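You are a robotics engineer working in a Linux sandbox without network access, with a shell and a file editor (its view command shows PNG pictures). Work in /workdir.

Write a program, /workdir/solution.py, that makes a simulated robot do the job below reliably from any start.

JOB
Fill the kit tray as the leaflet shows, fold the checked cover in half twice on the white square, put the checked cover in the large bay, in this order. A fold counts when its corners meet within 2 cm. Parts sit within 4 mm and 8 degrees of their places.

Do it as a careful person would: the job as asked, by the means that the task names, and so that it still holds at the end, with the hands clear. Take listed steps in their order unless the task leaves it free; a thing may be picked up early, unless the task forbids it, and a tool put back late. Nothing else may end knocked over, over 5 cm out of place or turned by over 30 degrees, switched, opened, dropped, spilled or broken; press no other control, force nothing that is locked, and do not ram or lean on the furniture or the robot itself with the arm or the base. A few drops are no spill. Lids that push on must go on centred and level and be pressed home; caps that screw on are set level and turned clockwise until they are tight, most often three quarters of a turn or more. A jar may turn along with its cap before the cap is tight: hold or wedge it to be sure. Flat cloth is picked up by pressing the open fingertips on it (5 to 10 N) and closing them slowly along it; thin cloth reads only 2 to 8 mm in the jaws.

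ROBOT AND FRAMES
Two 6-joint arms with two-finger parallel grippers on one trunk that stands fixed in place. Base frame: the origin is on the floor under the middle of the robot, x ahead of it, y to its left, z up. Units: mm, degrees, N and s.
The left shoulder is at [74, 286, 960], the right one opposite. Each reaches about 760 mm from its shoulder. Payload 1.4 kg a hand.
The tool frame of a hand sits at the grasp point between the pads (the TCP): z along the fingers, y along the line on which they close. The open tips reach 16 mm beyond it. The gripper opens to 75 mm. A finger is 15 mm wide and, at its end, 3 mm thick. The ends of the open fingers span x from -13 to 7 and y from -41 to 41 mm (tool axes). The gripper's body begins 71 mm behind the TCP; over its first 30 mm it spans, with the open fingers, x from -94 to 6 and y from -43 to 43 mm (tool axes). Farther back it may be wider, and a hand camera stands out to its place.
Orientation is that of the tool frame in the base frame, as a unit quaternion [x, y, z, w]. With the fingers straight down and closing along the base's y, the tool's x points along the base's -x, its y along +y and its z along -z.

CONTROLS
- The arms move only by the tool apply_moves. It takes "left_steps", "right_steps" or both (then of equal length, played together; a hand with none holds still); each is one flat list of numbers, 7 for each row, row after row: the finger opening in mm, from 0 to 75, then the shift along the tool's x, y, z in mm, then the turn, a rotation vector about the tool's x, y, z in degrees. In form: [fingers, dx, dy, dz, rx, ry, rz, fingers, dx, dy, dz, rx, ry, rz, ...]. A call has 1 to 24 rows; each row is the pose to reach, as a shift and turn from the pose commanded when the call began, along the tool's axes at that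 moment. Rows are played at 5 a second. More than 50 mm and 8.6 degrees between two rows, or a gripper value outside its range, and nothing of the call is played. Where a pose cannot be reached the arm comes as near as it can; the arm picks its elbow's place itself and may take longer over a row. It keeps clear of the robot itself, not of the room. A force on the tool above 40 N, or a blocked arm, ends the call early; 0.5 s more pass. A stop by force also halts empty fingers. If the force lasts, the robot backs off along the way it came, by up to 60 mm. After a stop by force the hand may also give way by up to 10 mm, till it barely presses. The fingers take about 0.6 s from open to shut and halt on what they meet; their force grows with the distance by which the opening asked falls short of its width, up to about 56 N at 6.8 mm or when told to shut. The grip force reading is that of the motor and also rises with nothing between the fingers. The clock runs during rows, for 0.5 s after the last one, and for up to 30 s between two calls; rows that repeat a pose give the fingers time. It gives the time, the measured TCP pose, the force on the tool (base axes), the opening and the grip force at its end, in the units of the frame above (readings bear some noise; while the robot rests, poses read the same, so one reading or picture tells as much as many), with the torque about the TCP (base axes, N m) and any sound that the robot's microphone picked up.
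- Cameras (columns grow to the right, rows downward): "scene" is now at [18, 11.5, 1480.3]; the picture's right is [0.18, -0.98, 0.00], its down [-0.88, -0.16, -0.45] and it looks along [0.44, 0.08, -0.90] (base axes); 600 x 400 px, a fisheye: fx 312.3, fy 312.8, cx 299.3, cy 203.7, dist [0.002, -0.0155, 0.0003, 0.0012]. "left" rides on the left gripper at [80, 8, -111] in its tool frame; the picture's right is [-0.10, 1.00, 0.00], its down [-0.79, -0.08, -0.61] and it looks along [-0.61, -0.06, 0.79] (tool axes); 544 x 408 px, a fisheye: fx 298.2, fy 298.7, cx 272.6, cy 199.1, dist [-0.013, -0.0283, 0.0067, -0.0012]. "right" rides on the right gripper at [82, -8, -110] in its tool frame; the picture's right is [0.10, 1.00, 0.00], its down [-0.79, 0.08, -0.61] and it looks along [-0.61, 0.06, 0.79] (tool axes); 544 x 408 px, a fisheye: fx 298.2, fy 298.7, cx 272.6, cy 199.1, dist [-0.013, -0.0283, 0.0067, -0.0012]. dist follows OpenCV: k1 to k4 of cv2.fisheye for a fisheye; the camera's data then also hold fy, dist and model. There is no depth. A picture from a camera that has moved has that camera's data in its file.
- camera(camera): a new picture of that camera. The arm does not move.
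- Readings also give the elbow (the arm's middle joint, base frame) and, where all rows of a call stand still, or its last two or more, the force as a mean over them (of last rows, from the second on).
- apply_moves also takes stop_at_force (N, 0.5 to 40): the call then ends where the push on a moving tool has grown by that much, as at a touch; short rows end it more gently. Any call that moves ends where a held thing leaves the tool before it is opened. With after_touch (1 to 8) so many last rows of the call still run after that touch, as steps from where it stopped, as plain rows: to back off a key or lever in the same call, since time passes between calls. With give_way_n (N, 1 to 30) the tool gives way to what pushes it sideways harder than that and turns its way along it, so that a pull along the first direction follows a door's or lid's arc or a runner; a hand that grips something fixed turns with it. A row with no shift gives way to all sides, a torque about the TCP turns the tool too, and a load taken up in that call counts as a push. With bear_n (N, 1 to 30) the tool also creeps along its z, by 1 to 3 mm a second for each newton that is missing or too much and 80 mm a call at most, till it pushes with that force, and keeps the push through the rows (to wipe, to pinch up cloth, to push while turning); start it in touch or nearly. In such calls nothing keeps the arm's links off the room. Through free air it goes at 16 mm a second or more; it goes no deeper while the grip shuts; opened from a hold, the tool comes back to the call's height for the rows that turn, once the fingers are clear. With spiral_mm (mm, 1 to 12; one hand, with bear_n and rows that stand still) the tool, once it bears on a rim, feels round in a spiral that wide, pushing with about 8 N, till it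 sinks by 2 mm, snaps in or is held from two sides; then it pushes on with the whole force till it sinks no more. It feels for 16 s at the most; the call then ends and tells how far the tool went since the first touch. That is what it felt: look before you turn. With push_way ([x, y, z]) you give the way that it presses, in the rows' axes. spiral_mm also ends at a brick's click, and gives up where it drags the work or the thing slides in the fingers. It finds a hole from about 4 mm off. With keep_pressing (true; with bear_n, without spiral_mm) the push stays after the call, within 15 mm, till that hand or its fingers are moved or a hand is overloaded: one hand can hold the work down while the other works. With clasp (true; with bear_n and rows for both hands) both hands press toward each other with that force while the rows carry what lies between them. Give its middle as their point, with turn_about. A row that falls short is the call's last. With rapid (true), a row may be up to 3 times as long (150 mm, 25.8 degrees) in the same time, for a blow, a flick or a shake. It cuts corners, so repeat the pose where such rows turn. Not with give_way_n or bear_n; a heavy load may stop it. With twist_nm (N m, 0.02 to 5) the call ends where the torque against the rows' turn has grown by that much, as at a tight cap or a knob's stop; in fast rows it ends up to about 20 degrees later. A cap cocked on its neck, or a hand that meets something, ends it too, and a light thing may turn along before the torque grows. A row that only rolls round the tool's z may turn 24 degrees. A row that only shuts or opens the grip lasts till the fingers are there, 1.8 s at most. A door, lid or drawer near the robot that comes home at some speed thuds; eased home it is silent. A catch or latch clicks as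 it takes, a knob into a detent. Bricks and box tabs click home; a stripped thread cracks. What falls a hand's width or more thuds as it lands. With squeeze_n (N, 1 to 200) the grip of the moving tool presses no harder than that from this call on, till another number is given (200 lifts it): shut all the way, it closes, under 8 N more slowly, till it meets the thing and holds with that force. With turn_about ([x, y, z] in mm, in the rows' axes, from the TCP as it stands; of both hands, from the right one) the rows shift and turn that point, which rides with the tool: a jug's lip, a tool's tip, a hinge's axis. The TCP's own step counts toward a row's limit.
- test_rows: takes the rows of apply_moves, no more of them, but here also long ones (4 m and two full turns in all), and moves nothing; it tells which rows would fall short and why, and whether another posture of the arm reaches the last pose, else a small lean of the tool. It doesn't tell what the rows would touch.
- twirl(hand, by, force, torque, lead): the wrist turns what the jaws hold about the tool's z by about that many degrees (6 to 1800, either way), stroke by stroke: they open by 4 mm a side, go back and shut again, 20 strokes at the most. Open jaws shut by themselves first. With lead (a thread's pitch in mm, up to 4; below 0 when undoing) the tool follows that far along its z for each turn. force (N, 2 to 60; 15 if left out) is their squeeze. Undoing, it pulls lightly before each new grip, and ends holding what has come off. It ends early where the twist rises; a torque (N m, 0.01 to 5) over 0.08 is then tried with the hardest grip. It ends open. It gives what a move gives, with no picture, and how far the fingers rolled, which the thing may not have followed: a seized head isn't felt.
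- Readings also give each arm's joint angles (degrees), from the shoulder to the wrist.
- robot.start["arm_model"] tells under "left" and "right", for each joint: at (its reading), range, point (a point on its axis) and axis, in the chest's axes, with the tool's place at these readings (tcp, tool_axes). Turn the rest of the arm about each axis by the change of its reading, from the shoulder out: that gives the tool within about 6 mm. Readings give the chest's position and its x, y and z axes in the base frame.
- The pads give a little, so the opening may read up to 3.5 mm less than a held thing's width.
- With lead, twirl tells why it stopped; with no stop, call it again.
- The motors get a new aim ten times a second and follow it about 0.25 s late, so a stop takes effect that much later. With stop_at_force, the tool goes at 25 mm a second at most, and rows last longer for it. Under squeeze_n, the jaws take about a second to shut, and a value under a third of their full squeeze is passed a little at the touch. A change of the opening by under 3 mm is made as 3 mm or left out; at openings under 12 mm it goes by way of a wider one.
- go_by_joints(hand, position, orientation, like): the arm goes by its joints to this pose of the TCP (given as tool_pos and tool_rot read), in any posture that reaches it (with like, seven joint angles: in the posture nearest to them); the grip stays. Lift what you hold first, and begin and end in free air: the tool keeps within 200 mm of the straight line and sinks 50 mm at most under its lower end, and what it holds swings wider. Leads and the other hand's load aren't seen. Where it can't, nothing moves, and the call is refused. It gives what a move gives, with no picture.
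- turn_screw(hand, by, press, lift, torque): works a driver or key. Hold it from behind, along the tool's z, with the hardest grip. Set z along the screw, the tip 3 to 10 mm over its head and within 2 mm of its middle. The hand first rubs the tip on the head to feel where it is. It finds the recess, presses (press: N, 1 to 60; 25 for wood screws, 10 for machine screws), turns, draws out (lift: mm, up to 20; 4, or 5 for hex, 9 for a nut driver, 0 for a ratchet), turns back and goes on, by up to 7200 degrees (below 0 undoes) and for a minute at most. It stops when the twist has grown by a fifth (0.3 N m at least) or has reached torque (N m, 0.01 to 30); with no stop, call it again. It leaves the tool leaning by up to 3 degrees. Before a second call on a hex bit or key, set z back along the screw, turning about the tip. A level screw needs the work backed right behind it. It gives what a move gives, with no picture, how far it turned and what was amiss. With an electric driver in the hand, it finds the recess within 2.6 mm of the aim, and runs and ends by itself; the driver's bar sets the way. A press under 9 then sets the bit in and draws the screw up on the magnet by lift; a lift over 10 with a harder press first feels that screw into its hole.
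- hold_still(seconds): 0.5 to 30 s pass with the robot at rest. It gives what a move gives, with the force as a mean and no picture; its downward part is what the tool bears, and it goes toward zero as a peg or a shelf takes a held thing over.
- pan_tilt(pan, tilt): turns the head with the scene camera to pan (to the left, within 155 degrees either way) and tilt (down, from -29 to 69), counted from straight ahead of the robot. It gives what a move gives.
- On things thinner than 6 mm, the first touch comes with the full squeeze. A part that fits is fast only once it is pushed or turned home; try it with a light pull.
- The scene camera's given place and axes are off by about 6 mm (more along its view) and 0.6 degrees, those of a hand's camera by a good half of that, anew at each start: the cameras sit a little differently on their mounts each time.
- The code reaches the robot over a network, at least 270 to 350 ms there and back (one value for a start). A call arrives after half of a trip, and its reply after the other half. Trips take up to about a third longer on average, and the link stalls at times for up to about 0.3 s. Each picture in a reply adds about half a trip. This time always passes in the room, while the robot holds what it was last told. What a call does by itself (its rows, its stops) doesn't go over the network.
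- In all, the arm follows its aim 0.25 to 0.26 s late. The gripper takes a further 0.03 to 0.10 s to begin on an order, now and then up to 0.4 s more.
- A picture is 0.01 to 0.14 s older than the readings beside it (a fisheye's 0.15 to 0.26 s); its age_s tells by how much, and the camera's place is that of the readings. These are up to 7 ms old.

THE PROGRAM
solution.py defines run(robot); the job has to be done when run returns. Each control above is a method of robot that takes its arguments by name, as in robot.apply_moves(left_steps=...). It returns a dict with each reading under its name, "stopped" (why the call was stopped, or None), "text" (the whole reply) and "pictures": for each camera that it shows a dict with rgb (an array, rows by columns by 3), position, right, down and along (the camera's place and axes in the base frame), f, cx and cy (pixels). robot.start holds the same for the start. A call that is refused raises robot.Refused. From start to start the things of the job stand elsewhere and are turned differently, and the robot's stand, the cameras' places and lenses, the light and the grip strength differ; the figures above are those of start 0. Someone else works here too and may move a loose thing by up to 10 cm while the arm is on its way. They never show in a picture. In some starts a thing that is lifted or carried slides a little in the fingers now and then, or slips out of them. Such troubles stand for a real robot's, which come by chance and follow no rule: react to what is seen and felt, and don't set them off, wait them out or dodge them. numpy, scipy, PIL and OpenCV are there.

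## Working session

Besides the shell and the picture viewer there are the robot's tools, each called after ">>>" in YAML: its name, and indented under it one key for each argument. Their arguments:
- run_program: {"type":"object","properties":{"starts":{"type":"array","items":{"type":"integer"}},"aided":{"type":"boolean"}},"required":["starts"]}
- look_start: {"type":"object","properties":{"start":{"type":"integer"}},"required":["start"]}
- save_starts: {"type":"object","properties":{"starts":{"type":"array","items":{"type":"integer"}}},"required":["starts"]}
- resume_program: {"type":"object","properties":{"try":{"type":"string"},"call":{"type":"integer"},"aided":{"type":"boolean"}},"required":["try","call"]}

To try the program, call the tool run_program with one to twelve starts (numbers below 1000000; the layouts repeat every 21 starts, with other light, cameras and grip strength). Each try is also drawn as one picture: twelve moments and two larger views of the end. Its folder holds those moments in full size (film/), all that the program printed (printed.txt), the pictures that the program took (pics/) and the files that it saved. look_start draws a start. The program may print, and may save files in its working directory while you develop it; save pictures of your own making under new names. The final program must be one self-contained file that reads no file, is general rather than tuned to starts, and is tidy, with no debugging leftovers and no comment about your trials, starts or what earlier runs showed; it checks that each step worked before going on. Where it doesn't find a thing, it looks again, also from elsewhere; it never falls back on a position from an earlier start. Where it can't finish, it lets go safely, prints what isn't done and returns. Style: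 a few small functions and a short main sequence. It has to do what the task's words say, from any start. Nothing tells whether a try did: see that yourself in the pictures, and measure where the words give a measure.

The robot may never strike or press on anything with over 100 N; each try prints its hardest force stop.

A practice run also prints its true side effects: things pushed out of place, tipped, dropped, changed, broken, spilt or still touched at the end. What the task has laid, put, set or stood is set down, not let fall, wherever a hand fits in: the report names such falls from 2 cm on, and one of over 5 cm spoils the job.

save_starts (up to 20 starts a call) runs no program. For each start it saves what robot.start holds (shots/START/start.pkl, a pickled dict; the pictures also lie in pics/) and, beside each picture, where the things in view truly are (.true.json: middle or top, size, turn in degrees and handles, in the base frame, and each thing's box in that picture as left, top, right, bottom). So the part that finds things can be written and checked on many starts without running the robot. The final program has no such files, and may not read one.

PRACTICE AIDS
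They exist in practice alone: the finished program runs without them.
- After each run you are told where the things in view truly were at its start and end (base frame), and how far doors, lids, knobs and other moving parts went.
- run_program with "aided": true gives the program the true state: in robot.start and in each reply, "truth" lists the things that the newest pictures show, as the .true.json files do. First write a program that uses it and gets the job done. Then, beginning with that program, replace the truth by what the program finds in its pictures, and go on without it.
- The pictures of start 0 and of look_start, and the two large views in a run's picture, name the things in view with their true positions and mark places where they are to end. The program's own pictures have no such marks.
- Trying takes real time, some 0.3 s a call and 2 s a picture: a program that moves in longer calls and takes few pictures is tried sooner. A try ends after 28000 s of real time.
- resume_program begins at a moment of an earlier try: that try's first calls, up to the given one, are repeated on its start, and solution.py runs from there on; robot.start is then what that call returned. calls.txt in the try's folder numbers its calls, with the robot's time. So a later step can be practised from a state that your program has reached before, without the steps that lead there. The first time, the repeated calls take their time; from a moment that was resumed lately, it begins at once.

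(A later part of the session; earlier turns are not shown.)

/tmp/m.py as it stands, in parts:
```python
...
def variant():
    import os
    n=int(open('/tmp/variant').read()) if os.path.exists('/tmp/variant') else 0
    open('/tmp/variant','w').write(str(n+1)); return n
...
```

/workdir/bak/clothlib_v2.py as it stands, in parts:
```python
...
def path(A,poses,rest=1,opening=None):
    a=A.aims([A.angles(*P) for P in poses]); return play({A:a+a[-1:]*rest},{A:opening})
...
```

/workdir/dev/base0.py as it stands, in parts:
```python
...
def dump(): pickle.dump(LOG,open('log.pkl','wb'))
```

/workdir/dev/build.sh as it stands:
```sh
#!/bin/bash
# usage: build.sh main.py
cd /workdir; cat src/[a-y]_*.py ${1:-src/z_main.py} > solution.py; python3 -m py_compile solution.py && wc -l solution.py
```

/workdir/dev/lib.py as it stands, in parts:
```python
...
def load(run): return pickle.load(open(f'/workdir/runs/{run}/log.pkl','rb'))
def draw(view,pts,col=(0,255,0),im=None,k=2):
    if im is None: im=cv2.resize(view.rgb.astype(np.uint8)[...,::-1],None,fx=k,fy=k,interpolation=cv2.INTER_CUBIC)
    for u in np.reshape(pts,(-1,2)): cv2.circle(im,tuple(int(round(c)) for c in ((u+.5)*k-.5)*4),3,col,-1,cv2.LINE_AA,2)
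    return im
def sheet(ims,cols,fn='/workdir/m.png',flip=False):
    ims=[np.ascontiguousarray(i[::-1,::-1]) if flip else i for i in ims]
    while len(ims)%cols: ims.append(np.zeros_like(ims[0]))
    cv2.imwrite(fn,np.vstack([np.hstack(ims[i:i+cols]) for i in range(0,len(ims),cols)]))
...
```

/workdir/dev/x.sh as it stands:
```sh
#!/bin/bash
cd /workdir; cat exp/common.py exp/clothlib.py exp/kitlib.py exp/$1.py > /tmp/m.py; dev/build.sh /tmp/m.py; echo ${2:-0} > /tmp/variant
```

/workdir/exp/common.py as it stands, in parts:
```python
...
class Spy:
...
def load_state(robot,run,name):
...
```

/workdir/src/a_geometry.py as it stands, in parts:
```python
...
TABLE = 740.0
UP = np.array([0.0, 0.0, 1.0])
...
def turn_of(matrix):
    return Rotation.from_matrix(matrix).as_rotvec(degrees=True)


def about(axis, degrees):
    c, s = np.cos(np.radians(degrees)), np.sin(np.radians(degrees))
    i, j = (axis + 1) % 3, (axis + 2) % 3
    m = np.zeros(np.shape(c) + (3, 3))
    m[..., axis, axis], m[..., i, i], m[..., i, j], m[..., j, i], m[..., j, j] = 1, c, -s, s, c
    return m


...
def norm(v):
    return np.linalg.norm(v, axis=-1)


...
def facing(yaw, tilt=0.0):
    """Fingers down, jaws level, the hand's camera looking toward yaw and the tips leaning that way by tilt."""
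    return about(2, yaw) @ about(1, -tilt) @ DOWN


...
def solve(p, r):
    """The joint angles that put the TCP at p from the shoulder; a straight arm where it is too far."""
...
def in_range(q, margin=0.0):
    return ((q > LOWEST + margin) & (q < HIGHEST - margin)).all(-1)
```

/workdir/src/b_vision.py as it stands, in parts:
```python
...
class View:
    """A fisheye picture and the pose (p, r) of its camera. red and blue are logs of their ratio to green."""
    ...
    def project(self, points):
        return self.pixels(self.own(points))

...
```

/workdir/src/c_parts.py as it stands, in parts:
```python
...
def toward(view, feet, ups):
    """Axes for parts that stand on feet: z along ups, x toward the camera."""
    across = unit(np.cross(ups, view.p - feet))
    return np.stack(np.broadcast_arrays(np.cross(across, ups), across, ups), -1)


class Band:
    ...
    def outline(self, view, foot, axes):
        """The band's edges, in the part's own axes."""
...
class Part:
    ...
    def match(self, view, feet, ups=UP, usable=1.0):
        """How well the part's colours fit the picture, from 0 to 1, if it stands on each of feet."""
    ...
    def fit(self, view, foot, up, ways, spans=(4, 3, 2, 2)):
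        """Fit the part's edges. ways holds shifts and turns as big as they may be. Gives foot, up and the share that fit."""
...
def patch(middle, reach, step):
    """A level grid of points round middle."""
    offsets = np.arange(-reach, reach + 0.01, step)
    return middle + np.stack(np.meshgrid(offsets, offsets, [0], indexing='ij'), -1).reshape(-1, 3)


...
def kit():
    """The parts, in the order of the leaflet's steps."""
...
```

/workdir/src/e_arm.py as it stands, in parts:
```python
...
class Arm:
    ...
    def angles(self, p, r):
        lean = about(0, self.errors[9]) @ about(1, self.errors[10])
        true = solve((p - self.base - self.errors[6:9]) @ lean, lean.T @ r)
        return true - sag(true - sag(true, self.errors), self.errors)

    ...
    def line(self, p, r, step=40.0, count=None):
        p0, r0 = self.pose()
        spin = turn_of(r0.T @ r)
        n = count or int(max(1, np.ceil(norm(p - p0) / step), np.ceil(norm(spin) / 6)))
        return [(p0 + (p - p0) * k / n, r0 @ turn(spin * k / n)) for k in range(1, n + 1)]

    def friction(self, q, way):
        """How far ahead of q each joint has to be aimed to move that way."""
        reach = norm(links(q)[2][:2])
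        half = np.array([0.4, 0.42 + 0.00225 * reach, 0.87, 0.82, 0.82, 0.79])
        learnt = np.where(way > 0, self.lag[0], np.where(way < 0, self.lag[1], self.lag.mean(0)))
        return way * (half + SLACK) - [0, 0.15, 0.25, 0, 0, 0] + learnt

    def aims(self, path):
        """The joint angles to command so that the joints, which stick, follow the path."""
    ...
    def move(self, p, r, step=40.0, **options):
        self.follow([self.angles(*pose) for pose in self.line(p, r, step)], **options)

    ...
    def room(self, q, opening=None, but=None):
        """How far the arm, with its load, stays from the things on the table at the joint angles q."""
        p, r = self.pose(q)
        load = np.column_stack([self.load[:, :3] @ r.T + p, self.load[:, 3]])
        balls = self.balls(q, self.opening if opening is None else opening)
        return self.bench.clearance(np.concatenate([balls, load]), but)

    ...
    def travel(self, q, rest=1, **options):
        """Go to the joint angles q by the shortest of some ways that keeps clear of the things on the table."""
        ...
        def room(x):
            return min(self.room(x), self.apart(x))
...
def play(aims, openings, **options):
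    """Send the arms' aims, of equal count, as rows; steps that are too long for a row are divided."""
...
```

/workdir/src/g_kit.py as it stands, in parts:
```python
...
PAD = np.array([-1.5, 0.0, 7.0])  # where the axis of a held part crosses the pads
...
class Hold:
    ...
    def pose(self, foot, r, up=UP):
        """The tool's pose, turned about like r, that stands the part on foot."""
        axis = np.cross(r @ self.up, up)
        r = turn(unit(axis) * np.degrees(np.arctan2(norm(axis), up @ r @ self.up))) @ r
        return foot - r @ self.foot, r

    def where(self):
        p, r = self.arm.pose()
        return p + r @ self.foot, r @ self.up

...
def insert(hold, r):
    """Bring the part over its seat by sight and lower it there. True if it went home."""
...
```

View /workdir/m.png

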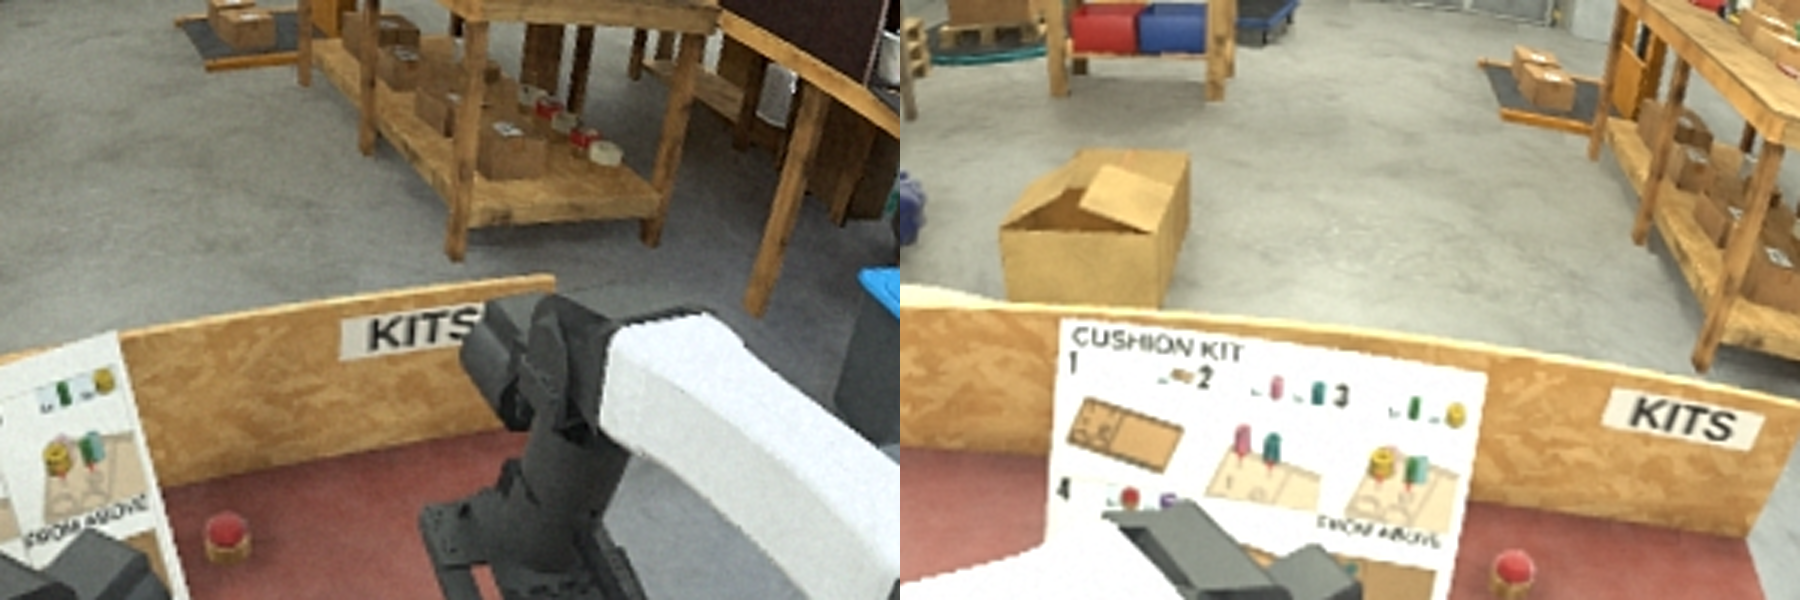

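>>> run_program:
  starts: [0,3]
  aided: true

```text
start 0: the program ran to its end; ended at 540 s after 258 calls; force stops 0; side effects: none; picture: runs/105_start0/film.png
truly, at the start (base frame, mm): thread spool middle [560.0, -173.0, 768.0], turned -54.0 degrees; thread spool middle [661.0, -327.0, 768.0], turned 97.0 degrees; braid reel middle [413.0, -484.0, 760.0], turned 20.0 degrees; needle tube middle [553.0, -472.0, 769.0], turned 164.0 degrees; button tin middle [705.0, -253.0, 760.0], turned 84.0 degrees; pincushion middle [580.0, -78.0, 763.0], turned 54.0 degrees; checked cover middle [456.0, 142.0, 741.0], its own corners [[339.0, 331.0, 741.0], [270.0, 37.0, 742.0], [564.0, -39.0, 741.0], [633.0, 256.0, 741.0]], 100% lying open; white square top [435.0, 140.0, 740.0], turned -90.0 degrees; large bay top [375.0, -290.0, 745.0], turned -90.0 degrees; kit tray middle [375.0, -225.0, 758.0], turned -90.0 degrees
truly, at the end (base frame, mm): thread spool middle [439.0, -158.0, 773.0], turned -54.0 degrees; thread spool middle [439.0, -97.0, 773.0], turned 131.0 degrees; braid reel middle [376.0, -97.0, 765.0], turned 106.0 degrees; needle tube middle [409.0, -157.0, 756.0], turned -24.0 degrees; button tin middle [438.0, -469.0, 760.0], turned -92.0 degrees; pincushion middle [311.0, -158.0, 767.0], turned 74.0 degrees; checked cover middle [456.0, 142.0, 741.0], its own corners [[339.0, 331.0, 741.0], [270.0, 37.0, 742.0], [564.0, -39.0, 741.0], [633.0, 256.0, 741.0]], 100% lying open; white square top [435.0, 140.0, 740.0], turned -90.0 degrees; large bay top [375.0, -290.0, 745.0], turned -90.0 degrees; fabric roll middle [380.0, 905.0, 775.0], turned -90.0 degrees; fabric roll middle [455.0, 905.0, 775.0], turned -90.0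 degrees
state ready at call 51

pink spool cost 1.9 r [28, 0, 30] SLIP [-3 -6 -8] | -1.7 -4.2 66.9 | -0.6 0.2 34.2 | 0.1 0.0 7.6 home True
teal spool cost 1.0 r [12, 10, 10] | 1.2 -1.0 69.4 | 0.2 0.2 36.9 | 0.7 0.8 2.9 home True
needle tube cost 0.9 r [16, -20, 30] SLIP [-3  0 -8] | 2.3 0.3 67.5 | -3.0 -1.3 15.1 | 1.3 0.1 17.5 | 0.4 -0.2 16.9 | -0.6 -0.7 5.8 home True spot needle tube 0.25
braid reel cost 1.8 r [12, -30, 60] SLIP [-3 -6  0] | -0.4 2.7 68.7 | 0.1 -1.3 34.1 | 0.6 -0.8 34.2 | 0.5 -0.4 34.8 | 1.2 0.5 1.8 home True spot needle tube 0.25
pincushion cost 3.6 r [20, 20, 40] | 0.0 -1.2 69.9 | -1.4 0.5 16.6 | -0.1 0.3 18.5 | -0.0 0.8 2.7 home True spot needle tube 0.24 spot pincushion 0.25
button tin cost 4.3 r [36, 10, 50]
button tin cost 30009.1 r [44, -30, -233] TROUBLE the button tin is not in the hand
 spot needle tube 0.24 spot pincushion 0.24
button tin cost 3.6 r [32, 0, 50]
button tin cost 40008.3 r [40, -40, -229] TROUBLE the button tin is not in the hand
 spot needle tube 0.24 spot pincushion 0.24
button tin cost 3.6 r [32, 0, 50]
button tin cost 30009.6 r [44, -50, -232] SLIP [ 9 -3  0] home None
calls 258

start 3: the program ran to its end; ended at 538 s after 289 calls; force stops 0; side effects: none; picture: runs/105_start3/film.png
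truly, at the start (base frame, mm): thread spool middle [481.0, -314.0, 768.0], turned 117.0 degrees; thread spool middle [351.0, -341.0, 768.0], turned -93.0 degrees; braid reel middle [497.0, -222.0, 760.0], turned -147.0 degrees; needle tube middle [494.0, 17.0, 769.0], turned -82.0 degrees; button tin middle [566.0, -44.0, 760.0], turned 125.0 degrees; pincushion middle [588.0, -196.0, 763.0], turned -35.0 degrees; checked cover middle [403.0, 288.0, 741.0], its own corners [[196.0, 367.0, 741.0], [320.0, 92.0, 742.0], [599.0, 211.0, 741.0], [475.0, 487.0, 741.0]], 100% lying open; white square top [385.0, 240.0, 740.0], turned -90.0 degrees; large bay top [325.0, -190.0, 745.0], turned -90.0 degrees; kit tray middle [325.0, -125.0, 758.0], turned -90.0 degrees; leaflet middle [727.0, 176.0, 873.0], turned -88.0 degrees
truly, at the end (base frame, mm): thread spool middle [389.0, -59.0, 773.0], turned 156.0 degrees; thread spool middle [389.0, 4.0, 773.0], turned -54.0 degrees; braid reel middle [326.0, 3.0, 765.0], turned -97.0 degrees; needle tube middle [358.0, -60.0, 756.0], turned -155.0 degrees; button tin middle [261.0, 3.0, 765.0], turned -90.0 degrees; pincushion middle [262.0, -59.0, 767.0], turned -85.0 degrees; checked cover middle [403.0, 288.0, 741.0], its own corners [[196.0, 367.0, 741.0], [320.0, 92.0, 742.0], [599.0, 211.0, 741.0], [475.0, 487.0, 741.0]], 100% lying open; white square top [385.0, 240.0, 740.0], turned -90.0 degrees; large bay top [325.0, -190.0, 745.0], turned -90.0 degrees
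state ready at call 52

pink spool cost 1.0 r [12, 0, 40] | -6.3 0.4 70.8 | 1.8 -0.7 35.9 | -0.2 -2.0 33.6 | -1.4 -0.3 34.4 | -1.1 -0.6 32.8 | -0.2 0.4 2.8 home True
teal spool cost 0.9 r [12, 0, 40] | -2.3 3.7 68.5 | -2.3 -0.8 32.5 | 4.1 1.5 37.4 | 0.6 -1.0 34.4 | 1.2 -0.3 35.5 | 0.0 -0.1 2.8 home True
needle tube cost 0.9 l [16, -30, -50] | -1.8 -2.0 67.2 | 0.2 -0.4 16.6 | 1.1 -1.6 9.9 | -1.1 1.6 18.8 SLIP [-3 -3 -8] | 2.6 -3.1 16.2 | 0.3 -1.2 16.9 | -0.0 -0.4 19.3 | -0.3 -0.0 4.6 home True spot needle tube 0.30
braid reel cost 1.7 r [12, 10, 60] SLIP [ 0  0 -8] | -3.9 1.0 69.0 | -0.1 -1.0 32.9 | -0.0 -0.7 34.4 | 1.3 1.1 3.6 home True spot pink spool 0.38 spot needle tube 0.31
pincushion cost 4.2 r [12, 10, -40] | -0.0 -3.9 69.9 | 0.3 0.9 16.6 | 0.7 1.6 17.1 | -1.2 0.3 18.0 | 0.6 -0.0 19.6 | 1.6 -2.3 2.2 home True spot pink spool 0.32 spot needle tube 0.30 spot pincushion 0.24
button tin cost 3.1 r [20, 30, -240]
button tin cost 3.7 r [20, -10, -225] SLIP [-3 -3  8] | 3.3 -7.9 67.5 | -4.5 2.1 14.5 | 0.6 1.3 18.4 | -0.9 -0.3 17.6 | 0.6 -1.4 17.4 | -0.4 -0.4 3.0 home True
calls 289
```

```bash
cd /workdir && cat > dev/kshow.py <<'E'
import sys,os; sys.path.insert(0,'dev')
from t52 import *
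if os.path.exists('m.png'): os.remove('m.png')
runs,name,sel=sys.argv[1].split(','),sys.argv[2],eval('np.s_['+sys.argv[3]+']'); cols=int(sys.argv[4]); K={p.name:p for p in kit()}
ims=[]
for run in runs:
    L=[e for e in load(run) if name in e.get('name','')]
    for e in np.array(L)[sel]:
        v=View(e['pic']); part=K[e['name']]; im=None
        if 'campose' in e: v.p,v.r=e['campose']
        o=np.zeros((0,3))
        if e['what']=='held':
            ax=toward(v,e['foot'],e['up']); o=(np.concatenate([b.outline(v,e['foot'],ax) for b in part.bands])[:,0]@ax.T+e['foot'])[::2]
        im=draw(v,v.project(o),k=2)
        im=np.ascontiguousarray(im[::-1,::-1][260:620,370:730]); cv2.putText(im,'%s %s %s'%(e['what'],e.get('n',''),e.get('width','')),(3,14),0,.5,(255,255,255),1)
        if 'off' in e: cv2.putText(im,str(e['off']['off'].round(1)),(3,30),0,.5,(255,255,255),1)
        ims.append(im)
sheet(ims,cols)
E
python3 dev/kshow.py 105_start0,105_start3 tube '[2,3,-3,-2,-1]' 5
```

```text
(no output)
```

View /workdir/m.png

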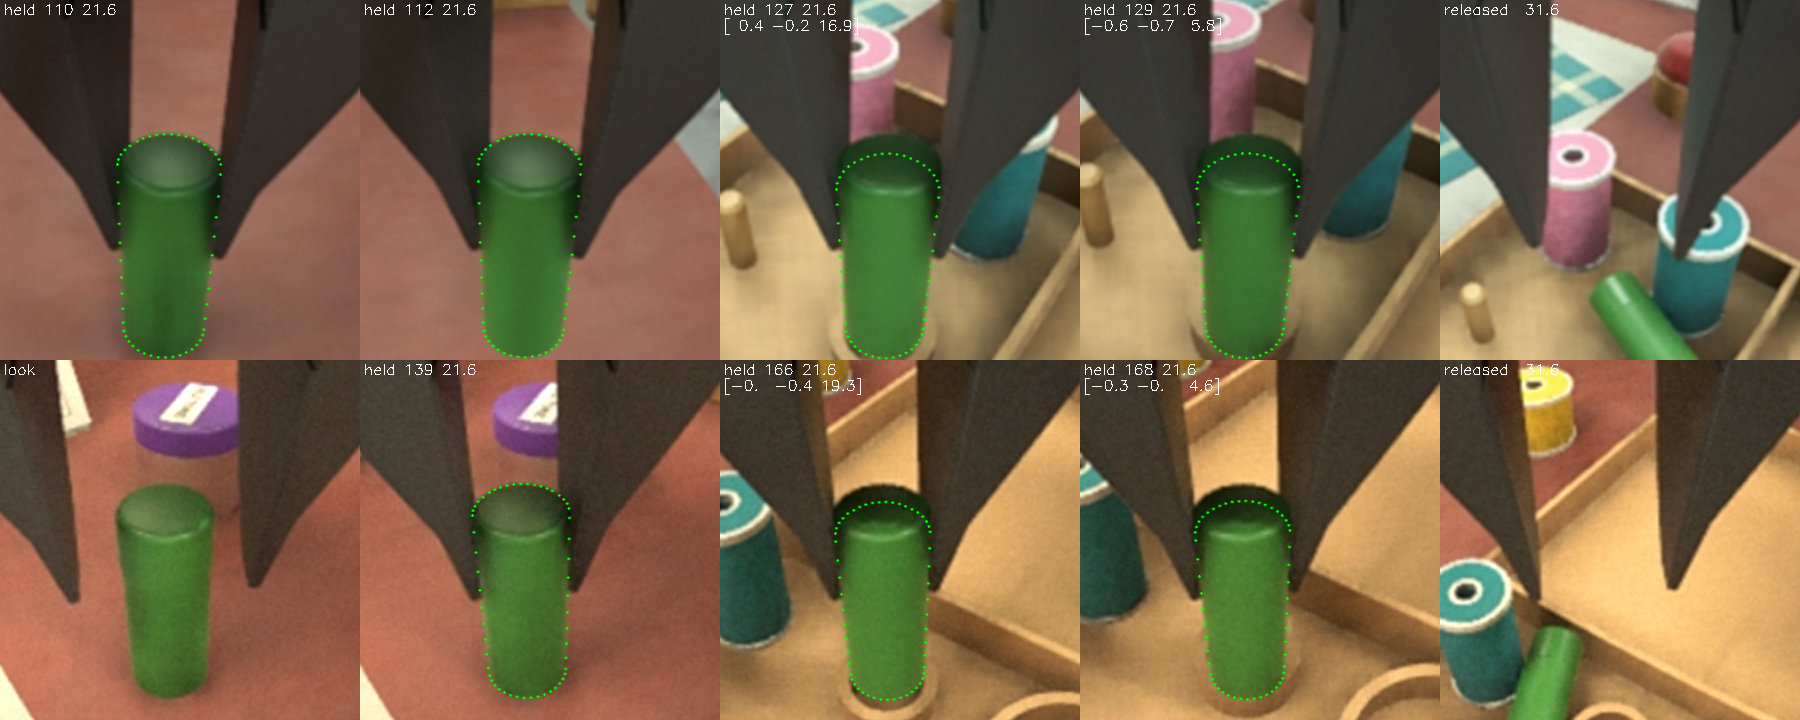

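```bash
cd /workdir && cat > dev/t58.py <<'E'
import sys,os; sys.path.insert(0,'dev')
from t52 import *
K={p.name:p for p in kit()}; R={}; W={}
for run in sys.argv[1].split(','):
    for e in load(run):
        if e.get('what')=='held': W.setdefault(e['name'],set()).add(e['width'])
        if e.get('what')!='look': continue
        v=View(e['pic']); part=K[e['name']]; g=patch(e['foot']*[1,1,0]+TABLE*UP,21,3); sc=part.match(v,g); f=g[sc.argmax()]
        for _ in range(2): f,up,share=part.fit(v,f,UP,np.diag([9,9,9,.3,.3,0])[:5])
        R.setdefault(part.name,[]).append('%s%.1f(%.2f,%.2f)'%(e['side'][0],f[2]-TABLE,sc.max(),share))
for k in R: print(k,sorted(W[k]),*R[k])
E
python3 dev/t58.py 105_start0,105_start3; python3 dev/kshow.py 105_start0 tin '1:11' 5
```

```text
pink spool [32.9, 33.0, 33.1] r-1.2(0.94,0.97) r1.5(0.92,0.85) r-0.1(0.88,0.87) r1.6(0.93,0.90) r1.4(0.94,0.95)
teal spool [33.1, 33.2] r0.9(0.69,0.80) r0.9(0.75,0.50) r1.6(0.84,0.97) r1.4(0.95,0.93)
needle tube [21.6] r-3.7(0.79,1.00) r-2.5(0.73,0.91) l-3.9(0.80,1.00) l-1.6(0.97,0.97) l-1.9(0.90,0.97)
braid reel [47.9, 48.4, 48.9] r0.7(0.75,0.82) r1.0(0.97,0.86) r0.3(0.87,0.91) r0.1(0.95,0.98)
pincushion [44.4, 45.3, 45.6] r6.3(0.65,0.25) r4.7(0.56,0.19) r2.5(0.55,0.28) r6.9(0.69,0.25) r-0.9(0.57,0.27) r1.8(0.59,0.27)
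button tin [42.8, 43.0, 43.2] r-1.2(0.99,1.00) r-0.4(0.98,1.00) r-0.4(0.98,0.86) r2.1(0.99,1.00) r1.9(0.96,1.00) r-0.1(0.94,0.90) r-2.6(0.93,0.93) r-2.2(0.96,0.93) r-0.1(1.00,1.00) r1.1(0.97,1.00) r-1.4(0.90,0.91) r-0.2(0.91,0.87) r-0.9(0.82,1.00) r0.7(0.98,1.00) r-1.1(0.95,1.00) r-1.9(0.97,0.99) r0.6(0.97,0.99)
```

View /workdir/m.png

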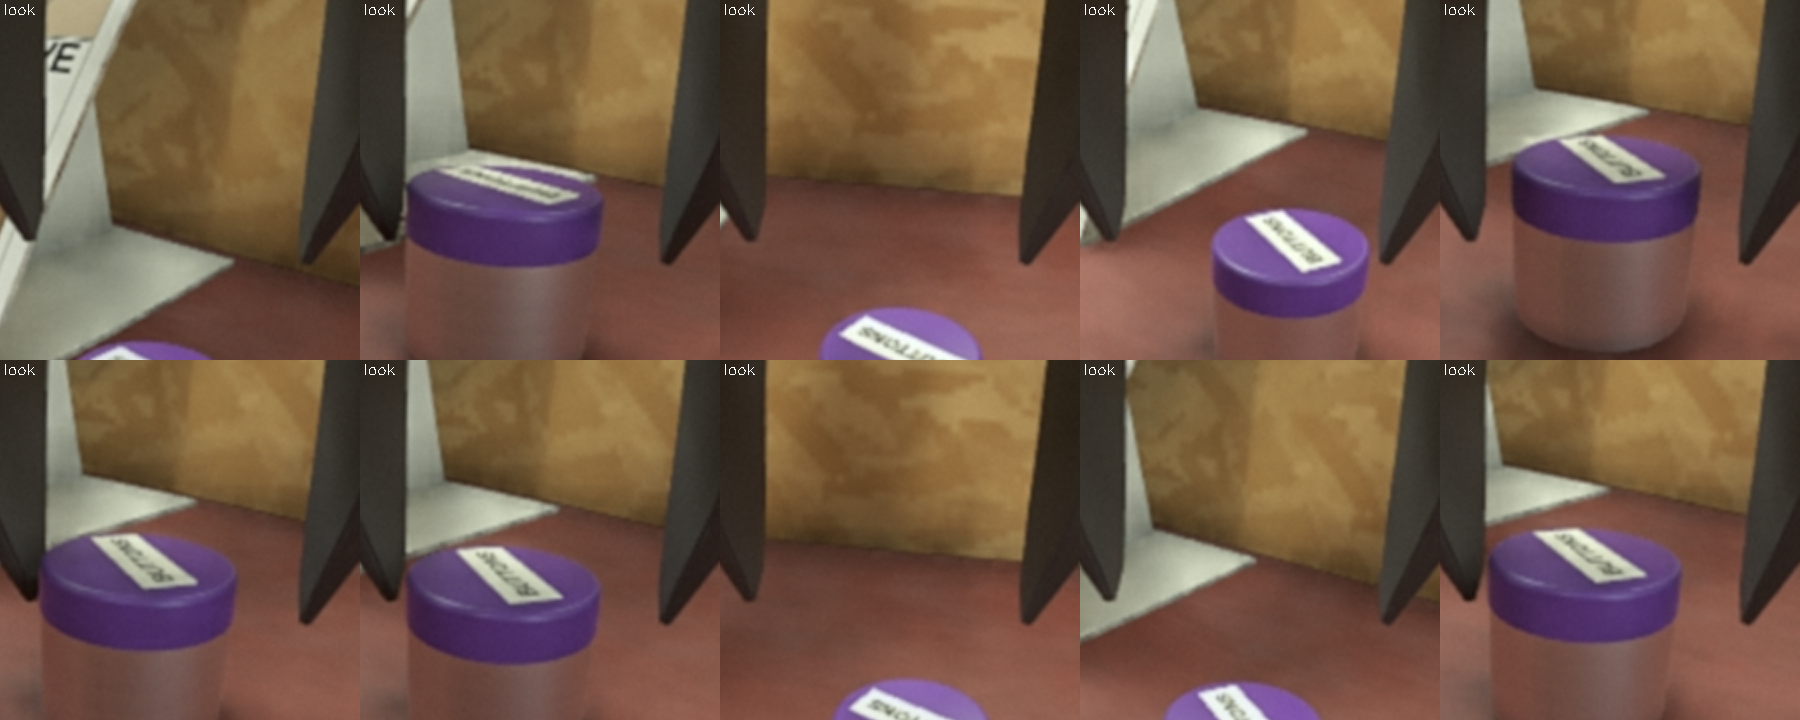

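```bash
cd /workdir && cat > dev/t59.py <<'E'
import sys,os; sys.path.insert(0,'dev')
from t52 import *
K={p.name:p for p in kit()}
for run in sys.argv[1].split(','):
    last=None
    for e in load(run):
        if e.get('what')=='look':
            v=View(e['pic']); part=K[e['name']]; g=patch(e['foot']*[1,1,0]+TABLE*UP,21,3); sc=part.match(v,g); f=g[sc.argmax()]
            f,up,share=part.fit(v,f,UP,np.diag([4,4,1.5,.3,.3,0])[:5]); p,r=e['pose']; o=(f+part.grip*UP-p)@r-PAD
            if norm(o)<30: print('\n'+e['name'] if e['name']!=last else '',o.round(1),end=''); last=e['name']
        if e.get('what')=='held' and 'off' not in e:
            part=K[e['name']]; f,u=e['own']; print(' H',(f+part.grip*u-PAD).round(1),round(np.degrees(np.arccos(e['up'][2])),1),end='')
E
python3 dev/t59.py 105_start0,105_start3; grep -n "" runs/105_start0/calls.txt | sed -n '190,204p' | cut -c1-200
```

```text
pink spool [-6.6  1.8 -6.1] [-6.4  1.5 -2.7] H [-6.9 -0.1 -4.5] 1.6 H [-0.5 -0.4 -0.3] 5.6
teal spool [2.3 0.6 0.9] H [ 1.9 -0.   1.5] 0.1 H [ 1.8 -0.2  1.6] 0.5
needle tube [0.3 1.2 1. ] H [-0.2  0.2  1.6] 0.4 H [-0.6  0.2  2.1] 1.4
braid reel [ 0.1 -0.5  0.3] H [-0.2 -0.2  0.5] 0.4 H [ 2.7 -0.2 11. ] 0.5
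pincushion [-0.7  1.1  0.1] [ 2.8  2.1 -0.9] H [7.1 0.2 2.5] 0.4 H [8.3 0.  0.8] 2.1
button tin [6.1 5.2 2.1] [-2.8  1.1  2.5] [9.9 6.3 1.9] [11.1  5.1  5.6] [6.9 5.3 3.9] [-2.5  1.7 -1.9] H [-6.4 -0.1  4. ] 2.4 H [-8.1 -0.   6.2] 3.4 H [-3.5  0.1  2.8] 1.7
pink spool [-0.8 -1.1 -1. ] H [-0.7 -0.4 -1.3] 0.4 H [-0.4 -0.5 -1.6] 0.1
teal spool [-1.  -0.2 -0.1] H [-0.4 -0.4 -1.4] 0.8 H [-0.3 -0.6 -1.6] 0.5
needle tube [-2.2 -1.5 -0.6] [ 0.7 -1.4  0.3] H [ 0.2 -0.6  1. ] 0.3 H [-0.3 -0.6  1.5] 0.3
braid reel [1.1 1.2 1. ] H [ 2.1 -0.6  1. ] 6.2 H [ 1.8 -0.6  1.1] 5.1
pincushion [9.8 1.5 5. ] [-1.8  1.7 -3.6] H [ 6.8 -0.3 11.5] 0.8 H [ 7.  -0.5  9.9] 0.5
button tin [11.7 -5.7  4.9] [ 0.5  1.  -0.9] [-2.5  2.6 -3.3] H [ 1.5 -0.5  1.3] 0.2 H [ 1.6 -0.5  1.3] 0.5190:190 397.1 s apply_moves
191:191 398.6 s apply_moves
192:192 399.0 s camera
193:193 402.1 s apply_moves
194:194 402.4 s camera
195:195 404.7 s apply_moves
196:196 407.6 s apply_moves
197:197 407.9 s camera
198:198 414.3 s apply_moves
199:199 416.5 s apply_moves
200:200 416.9 s camera
201:201 424.5 s apply_moves
202:202 424.9 s camera
203:203 428.2 s apply_moves
204:204 428.6 s camera
```

```bash
cd /workdir && cat > exp/p2.py <<'E'
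def creep(arm,q,care):
    miss=q-arm.q; aim=solve(*arm.sent); way=np.sign(miss)*(abs(miss)>0.03)
    fresh=arm.friction(q,way)-care*way
    new=np.where(way==0,aim,q+way*np.maximum(way*(aim-arm.q),way*fresh))
    play({arm:[new]*2},{})
def run(robot):
    robot=Spy(robot); bench,X=load_state(robot,'105_start0','ready'); A=bench.arms[1]; dice=np.random.default_rng(1); R=[]
    def rec(tag,q): R.append((tag,q,A.q.copy(),solve(*A.sent),solve(np.array(A.reply['right_tool_pos'])-A.base,Rotation.from_quat(A.reply['right_tool_rot']).as_matrix())))
    for k in range(12):
        rad=dice.uniform(280,680); h=dice.uniform(-10,45); p=A.base*[1,1,0]+rad*about(2,h)[:,0]+UP*(TABLE+120)
        r=facing(h+dice.uniform(-30,30),max(12,(rad-520)/3.6)); q=A.angles(p,r)
        if not in_range(q,3) or A.room(q)<15: continue
        A.travel(A.angles(p+50*UP,r),rest=3); rec('hover',A.angles(p+50*UP,r)); A.move(p,r,12,rest=2); rec('down',q); o=[norm(A.pose()[0]-p)]
        for i in range(4): creep(A,q,0.25); rec('creep',q); o.append(norm(A.pose()[0]-p))
        print(round(rad),np.round(o,1),'lag',A.lag.round(1).tolist() if k%4==0 else '')
    pickle.dump(R,open('log.pkl','wb'))
E
dev/x.sh p2
```

```text
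1619 solution.py
```

>>> resume_program:
  try: "105_start0"
  call: 51
  aided: true

```text
start 0: the program ran to its end; ended at 251 s after 63 calls; force stops 0; side effects: none; picture: runs/106_start0/film.png
truly, at the start (base frame, mm): thread spool middle [560.0, -173.0, 768.0], turned -54.0 degrees; thread spool middle [661.0, -327.0, 768.0], turned 97.0 degrees; braid reel middle [413.0, -484.0, 760.0], turned 20.0 degrees; needle tube middle [553.0, -472.0, 769.0], turned 164.0 degrees; button tin middle [705.0, -253.0, 760.0], turned 84.0 degrees; pincushion middle [580.0, -78.0, 763.0], turned 54.0 degrees; checked cover middle [456.0, 142.0, 741.0], its own corners [[339.0, 331.0, 741.0], [270.0, 37.0, 742.0], [564.0, -39.0, 741.0], [633.0, 256.0, 741.0]], 100% lying open; white square top [435.0, 140.0, 740.0], turned -90.0 degrees; large bay top [375.0, -290.0, 745.0], turned -90.0 degrees; kit tray middle [375.0, -225.0, 758.0], turned -90.0 degrees
truly, at the end (base frame, mm): thread spool middle [560.0, -173.0, 768.0], turned -54.0 degrees; thread spool middle [661.0, -327.0, 768.0], turned 97.0 degrees; braid reel middle [413.0, -484.0, 760.0], turned 20.0 degrees; needle tube middle [553.0, -472.0, 769.0], turned 164.0 degrees; button tin middle [705.0, -253.0, 760.0], turned 84.0 degrees; pincushion middle [580.0, -78.0, 763.0], turned 54.0 degrees; checked cover middle [456.0, 142.0, 741.0], its own corners [[339.0, 331.0, 741.0], [270.0, 37.0, 742.0], [564.0, -39.0, 741.0], [633.0, 256.0, 741.0]], 100% lying open; white square top [435.0, 140.0, 740.0], turned -90.0 degrees; large bay top [375.0, -290.0, 745.0], turned -90.0 degrees; kit tray middle [375.0, -225.0, 758.0], turned -90.0 degrees; fabric roll middle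 [380.0, 905.0, 775.0], turned -90.0 degrees; fabric roll middle [455.0, 905.0, 775.0], turned -90.0 degrees; leaflet middle [788.0, 26.0, 873.0], turned -89.0 degrees
485 [2.6 2.3 3.3 2.3 1.8] lag [[-0.2, -0.1, 0.1, -0.2, -0.0, -0.2], [0.2, -0.0, 0.5, 0.0, -0.2, 0.0]]
659 [39.7  2.1  5.8  6.2  1.8] lag 
291 [1.5 2.  0.6 1.1 0.6] lag 
412 [0.6 2.2 1.4 1.3 0.3] lag [[-0.0, -0.2, 0.3, -0.2, -0.0, -0.1], [0.3, -0.0, 0.2, -0.3, -0.1, 0.1]]
461 [4.6 3.4 0.7 0.5 3.8] lag 
361 [1.6 0.4 1.  0.7 1.9] lag 
392 [1.2 2.4 2.3 2.4 1.3] lag 
665 [5.2 5.3 3.5 6.5 5.4] lag [[-0.1, 0.4, -0.1, 0.2, -0.0, -0.1], [0.3, 0.2, -0.2, 0.0, -0.0, 0.1]]
391 [3.  6.1 1.1 2.5 0.7] lag 
486 [1.8 1.6 1.3 2.6 2.2] lag
```

```bash
cd /workdir && python3 - <<'E'
import pickle,numpy as np
np.set_printoptions(precision=2,suppress=True,linewidth=200,formatter={'float':lambda x:'%5.2f'%x})
R=pickle.load(open('runs/106_start0/log.pkl','rb'))
last=None
for tag,q,got,aim,mot in R[:12]+R[24:30]+R[42:54]:
    print('%5s'%tag,'err',got-q,'pull',aim-mot,'moved',(mot-last) if last is not None and tag=='creep' else ''); last=mot
E
```

```text
hover err [ 0.57  0.12 -0.19 -0.13 -0.23 -0.05] pull [-0.11  1.08 -0.54 -0.70 -0.86 -0.74] moved 
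 down err [ 0.25 -0.23  0.13  0.01  0.12 -0.01] pull [-0.36  1.38  0.67 -0.79  0.74 -0.07] moved 
creep err [-0.02  0.23  0.04  0.14  0.09  0.05] pull [-0.34  1.15 -0.45 -0.98 -0.84 -0.21] moved [-0.27  0.46 -0.12  0.19 -0.15  0.14]
creep err [-0.03  0.23 -0.32 -0.50 -0.09  0.02] pull [-0.33 -1.68 -0.13 -0.42 -0.74 -0.54] moved [-0.01 -0.06 -0.36 -0.70 -0.18 -0.14]
creep err [-0.03  0.17 -0.06 -0.50  0.14  0.02] pull [ 0.04 -1.80  0.56  0.92  0.42 -0.57] moved [ 0.26 -0.11  0.29  0.00  0.35  0.03]
creep err [-0.03  0.17  0.09 -0.05  0.01 -0.02] pull [ 0.10 -1.99  0.46  0.91 -0.76 -0.50] moved [-0.03  0.02  0.16  0.51 -0.25 -0.07]
hover err [-0.24 -2.95 11.58 -3.83  0.08 -0.16] pull [ 0.02  2.72 -8.47  2.57  0.72  0.72] moved 
 down err [-0.18  4.52 -1.69  0.89 -0.01 -0.15] pull [ 0.41 -2.58  2.44 -1.68 -0.04  0.77] moved 
creep err [ 0.02  0.95 -1.57  0.49 -0.10 -0.15] pull [ 0.39 -3.41  4.01 -2.17  0.05  0.93] moved [ 0.20 -3.69  0.11 -0.40 -0.09 -0.01]
creep err [ 0.02 -0.64  2.10 -0.83 -0.05  0.11] pull [ 0.39 -2.77  1.91 -1.34  0.57  0.81] moved [ 0.00 -1.59  3.67 -1.32  0.18  0.27]
creep err [ 0.02 -0.00  1.09 -0.50  0.15  0.03] pull [ 0.41  1.38 -1.81  1.18  0.42 -0.55] moved [-0.02  0.75 -1.04  0.39  0.19 -0.18]
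creep err [ 0.03  1.68 -3.15  1.70 -0.04  0.00] pull [ 0.38 -0.30  1.34 -0.52 -0.71 -0.53] moved [ 0.03  1.68 -4.23  2.21 -0.30 -0.02]
hover err [-0.04 -0.34  0.70 -1.08 -0.03 -0.10] pull [-0.08  1.48 -1.67  1.71  0.82  0.76] moved 
 down err [-0.02 -0.39  1.45 -0.94 -0.06 -0.12] pull [ 0.18  1.66 -0.48 -0.18  0.05  0.15] moved 
creep err [-0.02 -0.13  0.90 -0.68 -0.06 -0.12] pull [ 0.20  1.79 -1.90  1.38  0.61  0.65] moved [-0.02  0.26 -0.58  0.32  0.12  0.00]
creep err [-0.02  0.25 -0.39  0.23 -0.06 -0.12] pull [ 0.18  1.54 -1.50  1.15  0.68  0.79] moved [ 0.02  0.38 -1.29  0.91 -0.01 -0.02]
creep err [-0.02  0.20 -0.25  0.23 -0.06 -0.12] pull [ 0.21 -1.57  0.65 -0.82  0.73  0.89] moved [-0.03 -0.16  0.17 -0.02  0.01  0.03]
creep err [-0.02  0.18  0.50 -0.34 -0.06 -0.12] pull [ 0.18 -1.75  0.14 -0.44  0.80  1.04] moved [ 0.03 -0.02  0.75 -0.62 -0.01 -0.03]
hover err [ 0.02 -2.30 13.50 -2.88 -0.22  0.04] pull [ 0.32  1.91 -10.05  1.29 -0.70 -0.75] moved 
 down err [ 0.00 -0.65  0.28  0.05 -0.11  0.10] pull [-0.01 -1.44  0.37 -0.84  0.86 -0.20] moved 
creep err [ 0.00  0.63 -0.12 -1.34  0.01  0.09] pull [ 0.02  1.27 -0.97  0.49  0.86 -0.57] moved [-0.03  1.39 -0.43 -1.38  0.12 -0.11]
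creep err [ 0.00  0.70 -0.76  0.44  0.02  0.05] pull [-0.01 -2.39  1.08  0.35  0.84 -0.62] moved [ 0.03  0.07 -0.64  1.84  0.02 -0.04]
creep err [ 0.00 -0.11  0.81  0.44  0.02  0.05] pull [ 0.00 -2.17  0.24 -1.03  0.93 -0.67] moved [-0.01 -0.92  1.60 -0.03 -0.09 -0.01]
creep err [ 0.00  0.11  1.00 -2.25  0.02 -0.03] pull [-0.02  1.79 -2.11  1.25  0.86 -0.64] moved [ 0.02  0.33  0.19 -2.71  0.07 -0.08]
hover err [ 0.02  0.37 -0.31  0.31  0.02 -0.03] pull [-0.12 -1.60  0.85  0.73  0.77  0.67] moved 
 down err [ 0.03  0.74 -0.37  0.28  0.02  0.01] pull [ 0.04  0.80  1.03 -1.09 -0.10 -0.10] moved 
creep err [ 0.03  0.46  0.69 -0.53  0.02  0.01] pull [-0.01 -1.58  0.34 -0.57 -0.03 -0.06] moved [-0.07 -0.39  1.06 -0.81 -0.08 -0.04]
creep err [ 0.03  0.23 -0.25  0.03  0.02  0.01] pull [ 0.01 -1.82 -0.84  0.64 -0.08 -0.07] moved [-0.05 -0.22 -0.97  0.62  0.05  0.01]
creep err [ 0.03 -0.19 -0.21  0.03  0.02  0.01] pull [-0.07 -1.63  0.77  0.66 -0.06 -0.04] moved [ 0.04 -0.42  0.07 -0.02 -0.02 -0.03]
creep err [ 0.03 -0.19  0.26 -0.13  0.02  0.01] pull [-0.07  1.19  0.51  0.86 -0.08 -0.06] moved [-0.03  0.10  0.47 -0.20  0.02  0.02]
```

```bash
cd /workdir && cat > exp/p2.py <<'E'
from scipy.optimize import nnls
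def ramp(arm,new,rate=0.35):
    aim=solve(*arm.sent); n=int(abs(new-aim).max()/rate)+1
    play({arm:list(np.linspace(aim,new,n+1)[1:])+[new]*2},{})
def creep(arm,q,care):
    miss=q-arm.q; aim=solve(*arm.sent); way=np.sign(miss)*(abs(miss)>0.03)
    fresh=arm.friction(q,way)-care*way
    ramp(arm,np.where(way==0,aim,q+way*np.maximum(way*(aim-arm.q),way*fresh)))
def creep2(arm,p,r,care):
    aim=solve(*arm.sent); pull=aim-arm.q
    ps,rs=arm.pose(arm.q+0.1*np.eye(7,6))
    J=np.column_stack([ps[:6]-ps[6],0.8*turn_of(rs[:6]@rs[6].T)]).T*10; e=np.concatenate([p-ps[6],0.8*turn_of(r@rs[6].T)])
    best=None
    for way in product((1,-1),repeat=6):
        way=np.array(way); fresh=way*arm.friction(arm.q,way)-care; slackness=np.clip(fresh-way*pull,0,1)
        d,res=nnls(J*way,e); cost=res**2+((d>0.02)*slackness*(0.15*norm(J.T))**2).sum()
        for j in range(6):
            keep=np.arange(6)!=j; d2=np.zeros(6); d2[keep],r2=nnls((J*way)[:,keep],e); c2=r2**2+((d2>0.02)*slackness*(0.15*norm(J.T))**2).sum()
            if c2<cost: cost,d=c2,d2
        if best is None or cost<best[0]: best=cost,np.where(d>0.02,arm.q+way*(d+np.maximum(way*pull,fresh)),aim)
    ramp(arm,best[1])
def run(robot):
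    V=variant()
    robot=Spy(robot); bench,X=load_state(robot,'105_start0','ready'); A=bench.arms[1]; dice=np.random.default_rng(1); R=[]
    def rec(tag,q): R.append((tag,q,A.q.copy(),solve(*A.sent),solve(np.array(A.reply['right_tool_pos'])-A.base,Rotation.from_quat(A.reply['right_tool_rot']).as_matrix())))
    for k in range(12):
        rad=dice.uniform(280,680); h=dice.uniform(-10,45); p=A.base*[1,1,0]+rad*about(2,h)[:,0]+UP*(TABLE+120)
        r=facing(h+dice.uniform(-30,30),max(12,(rad-520)/3.6)); q=A.angles(p,r)
        if not in_range(q,3) or A.room(q)<15: continue
        A.travel(A.angles(p+50*UP,r),rest=3); rec('hover',A.angles(p+50*UP,r))
        path=[A.angles(*x) for x in A.line(p,r,6)]; aims=A.aims(path); ramp(A,aims[0]); play({A:aims+aims[-1:]*2},{})
        rec('down',q); o=[norm(A.pose()[0]-p)]
        for i in range(4):
            creep(A,q,0.2) if V==0 else creep2(A,p,r,0.2)
            rec('creep',q); o.append(norm(A.pose()[0]-p))
        print(round(rad),'elbow %.0f'%q[2],np.round(o,1),'turn %.1f'%norm(turn_of(A.pose()[1]@r.T)))
    pickle.dump(R,open('log.pkl','wb'))
E
dev/x.sh p2
```

```text
1640 solution.py
```

>>> resume_program:
  try: "105_start0"
  call: 51

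```text
start 0: the program ran to its end; ended at 339 s after 74 calls; force stops 0; side effects: none; picture: runs/107_start0/film.png
truly, at the start (base frame, mm): thread spool middle [560.0, -173.0, 768.0], turned -54.0 degrees; thread spool middle [661.0, -327.0, 768.0], turned 97.0 degrees; braid reel middle [413.0, -484.0, 760.0], turned 20.0 degrees; needle tube middle [553.0, -472.0, 769.0], turned 164.0 degrees; button tin middle [705.0, -253.0, 760.0], turned 84.0 degrees; pincushion middle [580.0, -78.0, 763.0], turned 54.0 degrees; checked cover middle [456.0, 142.0, 741.0], its own corners [[339.0, 331.0, 741.0], [270.0, 37.0, 742.0], [564.0, -39.0, 741.0], [633.0, 256.0, 741.0]], 100% lying open; white square top [435.0, 140.0, 740.0], turned -90.0 degrees; large bay top [375.0, -290.0, 745.0], turned -90.0 degrees; kit tray middle [375.0, -225.0, 758.0], turned -90.0 degrees
truly, at the end (base frame, mm): thread spool middle [560.0, -173.0, 768.0], turned -54.0 degrees; thread spool middle [661.0, -327.0, 768.0], turned 97.0 degrees; braid reel middle [413.0, -484.0, 760.0], turned 20.0 degrees; needle tube middle [553.0, -472.0, 769.0], turned 164.0 degrees; button tin middle [705.0, -253.0, 760.0], turned 84.0 degrees; pincushion middle [580.0, -78.0, 763.0], turned 54.0 degrees; checked cover middle [456.0, 142.0, 741.0], its own corners [[339.0, 331.0, 741.0], [270.0, 37.0, 742.0], [564.0, -39.0, 741.0], [633.0, 256.0, 741.0]], 100% lying open; white square top [435.0, 140.0, 740.0], turned -90.0 degrees; large bay top [375.0, -290.0, 745.0], turned -90.0 degrees; kit tray middle [375.0, -225.0, 758.0], turned -90.0 degrees; fabric roll middle [380.0, 905.0, 775.0], turned -90.0 degrees; fabric roll middle [455.0, 905.0, 775.0], turned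 -90.0 degrees; leaflet middle [788.0, 26.0, 873.0], turned -89.0 degrees
485 elbow 68 [3.6 2.6 0.5 0.4 2. ] turn 0.3
659 elbow 30 [ 5.5  8.   8.2 15.3 16.9] turn 2.1
291 elbow 127 [3.2 1.6 1.  0.7 0.2] turn 0.1
412 elbow 95 [1.3 2.4 1.2 1.1 0.6] turn 0.1
461 elbow 78 [3.4 1.1 2.5 1.2 1. ] turn 0.1
361 elbow 110 [1.9 0.6 1.3 0.9 0.3] turn 0.1
392 elbow 102 [1.4 3.  1.8 1.2 2.2] turn 0.4
665 elbow 31 [ 5.5  1.1  4.8 13.7 12.6] turn 1.8
391 elbow 102 [1.9 2.9 2.  1.4 1.2] turn 0.0
486 elbow 68 [1.7 2.4 3.  0.4 0.9] turn 0.3
```

>>> resume_program:
  try: "105_start0"
  call: 51
  aided: true

```text
start 0: the program ran to its end; ended at 344 s after 74 calls; force stops 0; side effects: none; picture: runs/108_start0/film.png
truly, at the start (base frame, mm): thread spool middle [560.0, -173.0, 768.0], turned -54.0 degrees; thread spool middle [661.0, -327.0, 768.0], turned 97.0 degrees; braid reel middle [413.0, -484.0, 760.0], turned 20.0 degrees; needle tube middle [553.0, -472.0, 769.0], turned 164.0 degrees; button tin middle [705.0, -253.0, 760.0], turned 84.0 degrees; pincushion middle [580.0, -78.0, 763.0], turned 54.0 degrees; checked cover middle [456.0, 142.0, 741.0], its own corners [[339.0, 331.0, 741.0], [270.0, 37.0, 742.0], [564.0, -39.0, 741.0], [633.0, 256.0, 741.0]], 100% lying open; white square top [435.0, 140.0, 740.0], turned -90.0 degrees; large bay top [375.0, -290.0, 745.0], turned -90.0 degrees; kit tray middle [375.0, -225.0, 758.0], turned -90.0 degrees
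truly, at the end (base frame, mm): thread spool middle [560.0, -173.0, 768.0], turned -54.0 degrees; thread spool middle [661.0, -327.0, 768.0], turned 97.0 degrees; braid reel middle [413.0, -484.0, 760.0], turned 20.0 degrees; needle tube middle [553.0, -472.0, 769.0], turned 164.0 degrees; button tin middle [705.0, -253.0, 760.0], turned 84.0 degrees; pincushion middle [580.0, -78.0, 763.0], turned 54.0 degrees; checked cover middle [456.0, 142.0, 741.0], its own corners [[339.0, 331.0, 741.0], [270.0, 37.0, 742.0], [564.0, -39.0, 741.0], [633.0, 256.0, 741.0]], 100% lying open; white square top [435.0, 140.0, 740.0], turned -90.0 degrees; large bay top [375.0, -290.0, 745.0], turned -90.0 degrees; kit tray middle [375.0, -225.0, 758.0], turned -90.0 degrees; fabric roll middle [380.0, 905.0, 775.0], turned -90.0 degrees; fabric roll middle [455.0, 905.0, 775.0], turned -90.0 degrees; leaflet middle [788.0, 26.0, 873.0], turned -89.0 degrees
485 elbow 68 [2.8 2.4 2.8 2.2 0.7] turn 0.4
## 10 _run_code><module>>run>ramp>play stopped in row 4 (right hand): the arm was blocked; the commanded pose is now the measured []
659 elbow 30 [ 1.3  3.9  6.9 10.7 12.6] turn 1.9
291 elbow 127 [5.9 4.5 4.  5.9 1. ] turn 0.5
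412 elbow 95 [6.2 2.9 4.8 2.6 2.5] turn 0.9
461 elbow 78 [7.8 3.2 3.3 1.8 1.3] turn 0.4
361 elbow 110 [7.7 6.8 1.2 2.9 6.2] turn 1.8
392 elbow 102 [6.2 4.7 3.1 1.8 0.6] turn 0.3
665 elbow 31 [15.1 11.1 15.2  3.2  2.6] turn 1.0
391 elbow 102 [7.7 3.1 1.1 5.4 1.1] turn 0.7
486 elbow 68 [8.3 2.  3.  3.9 3.8] turn 0.1
```

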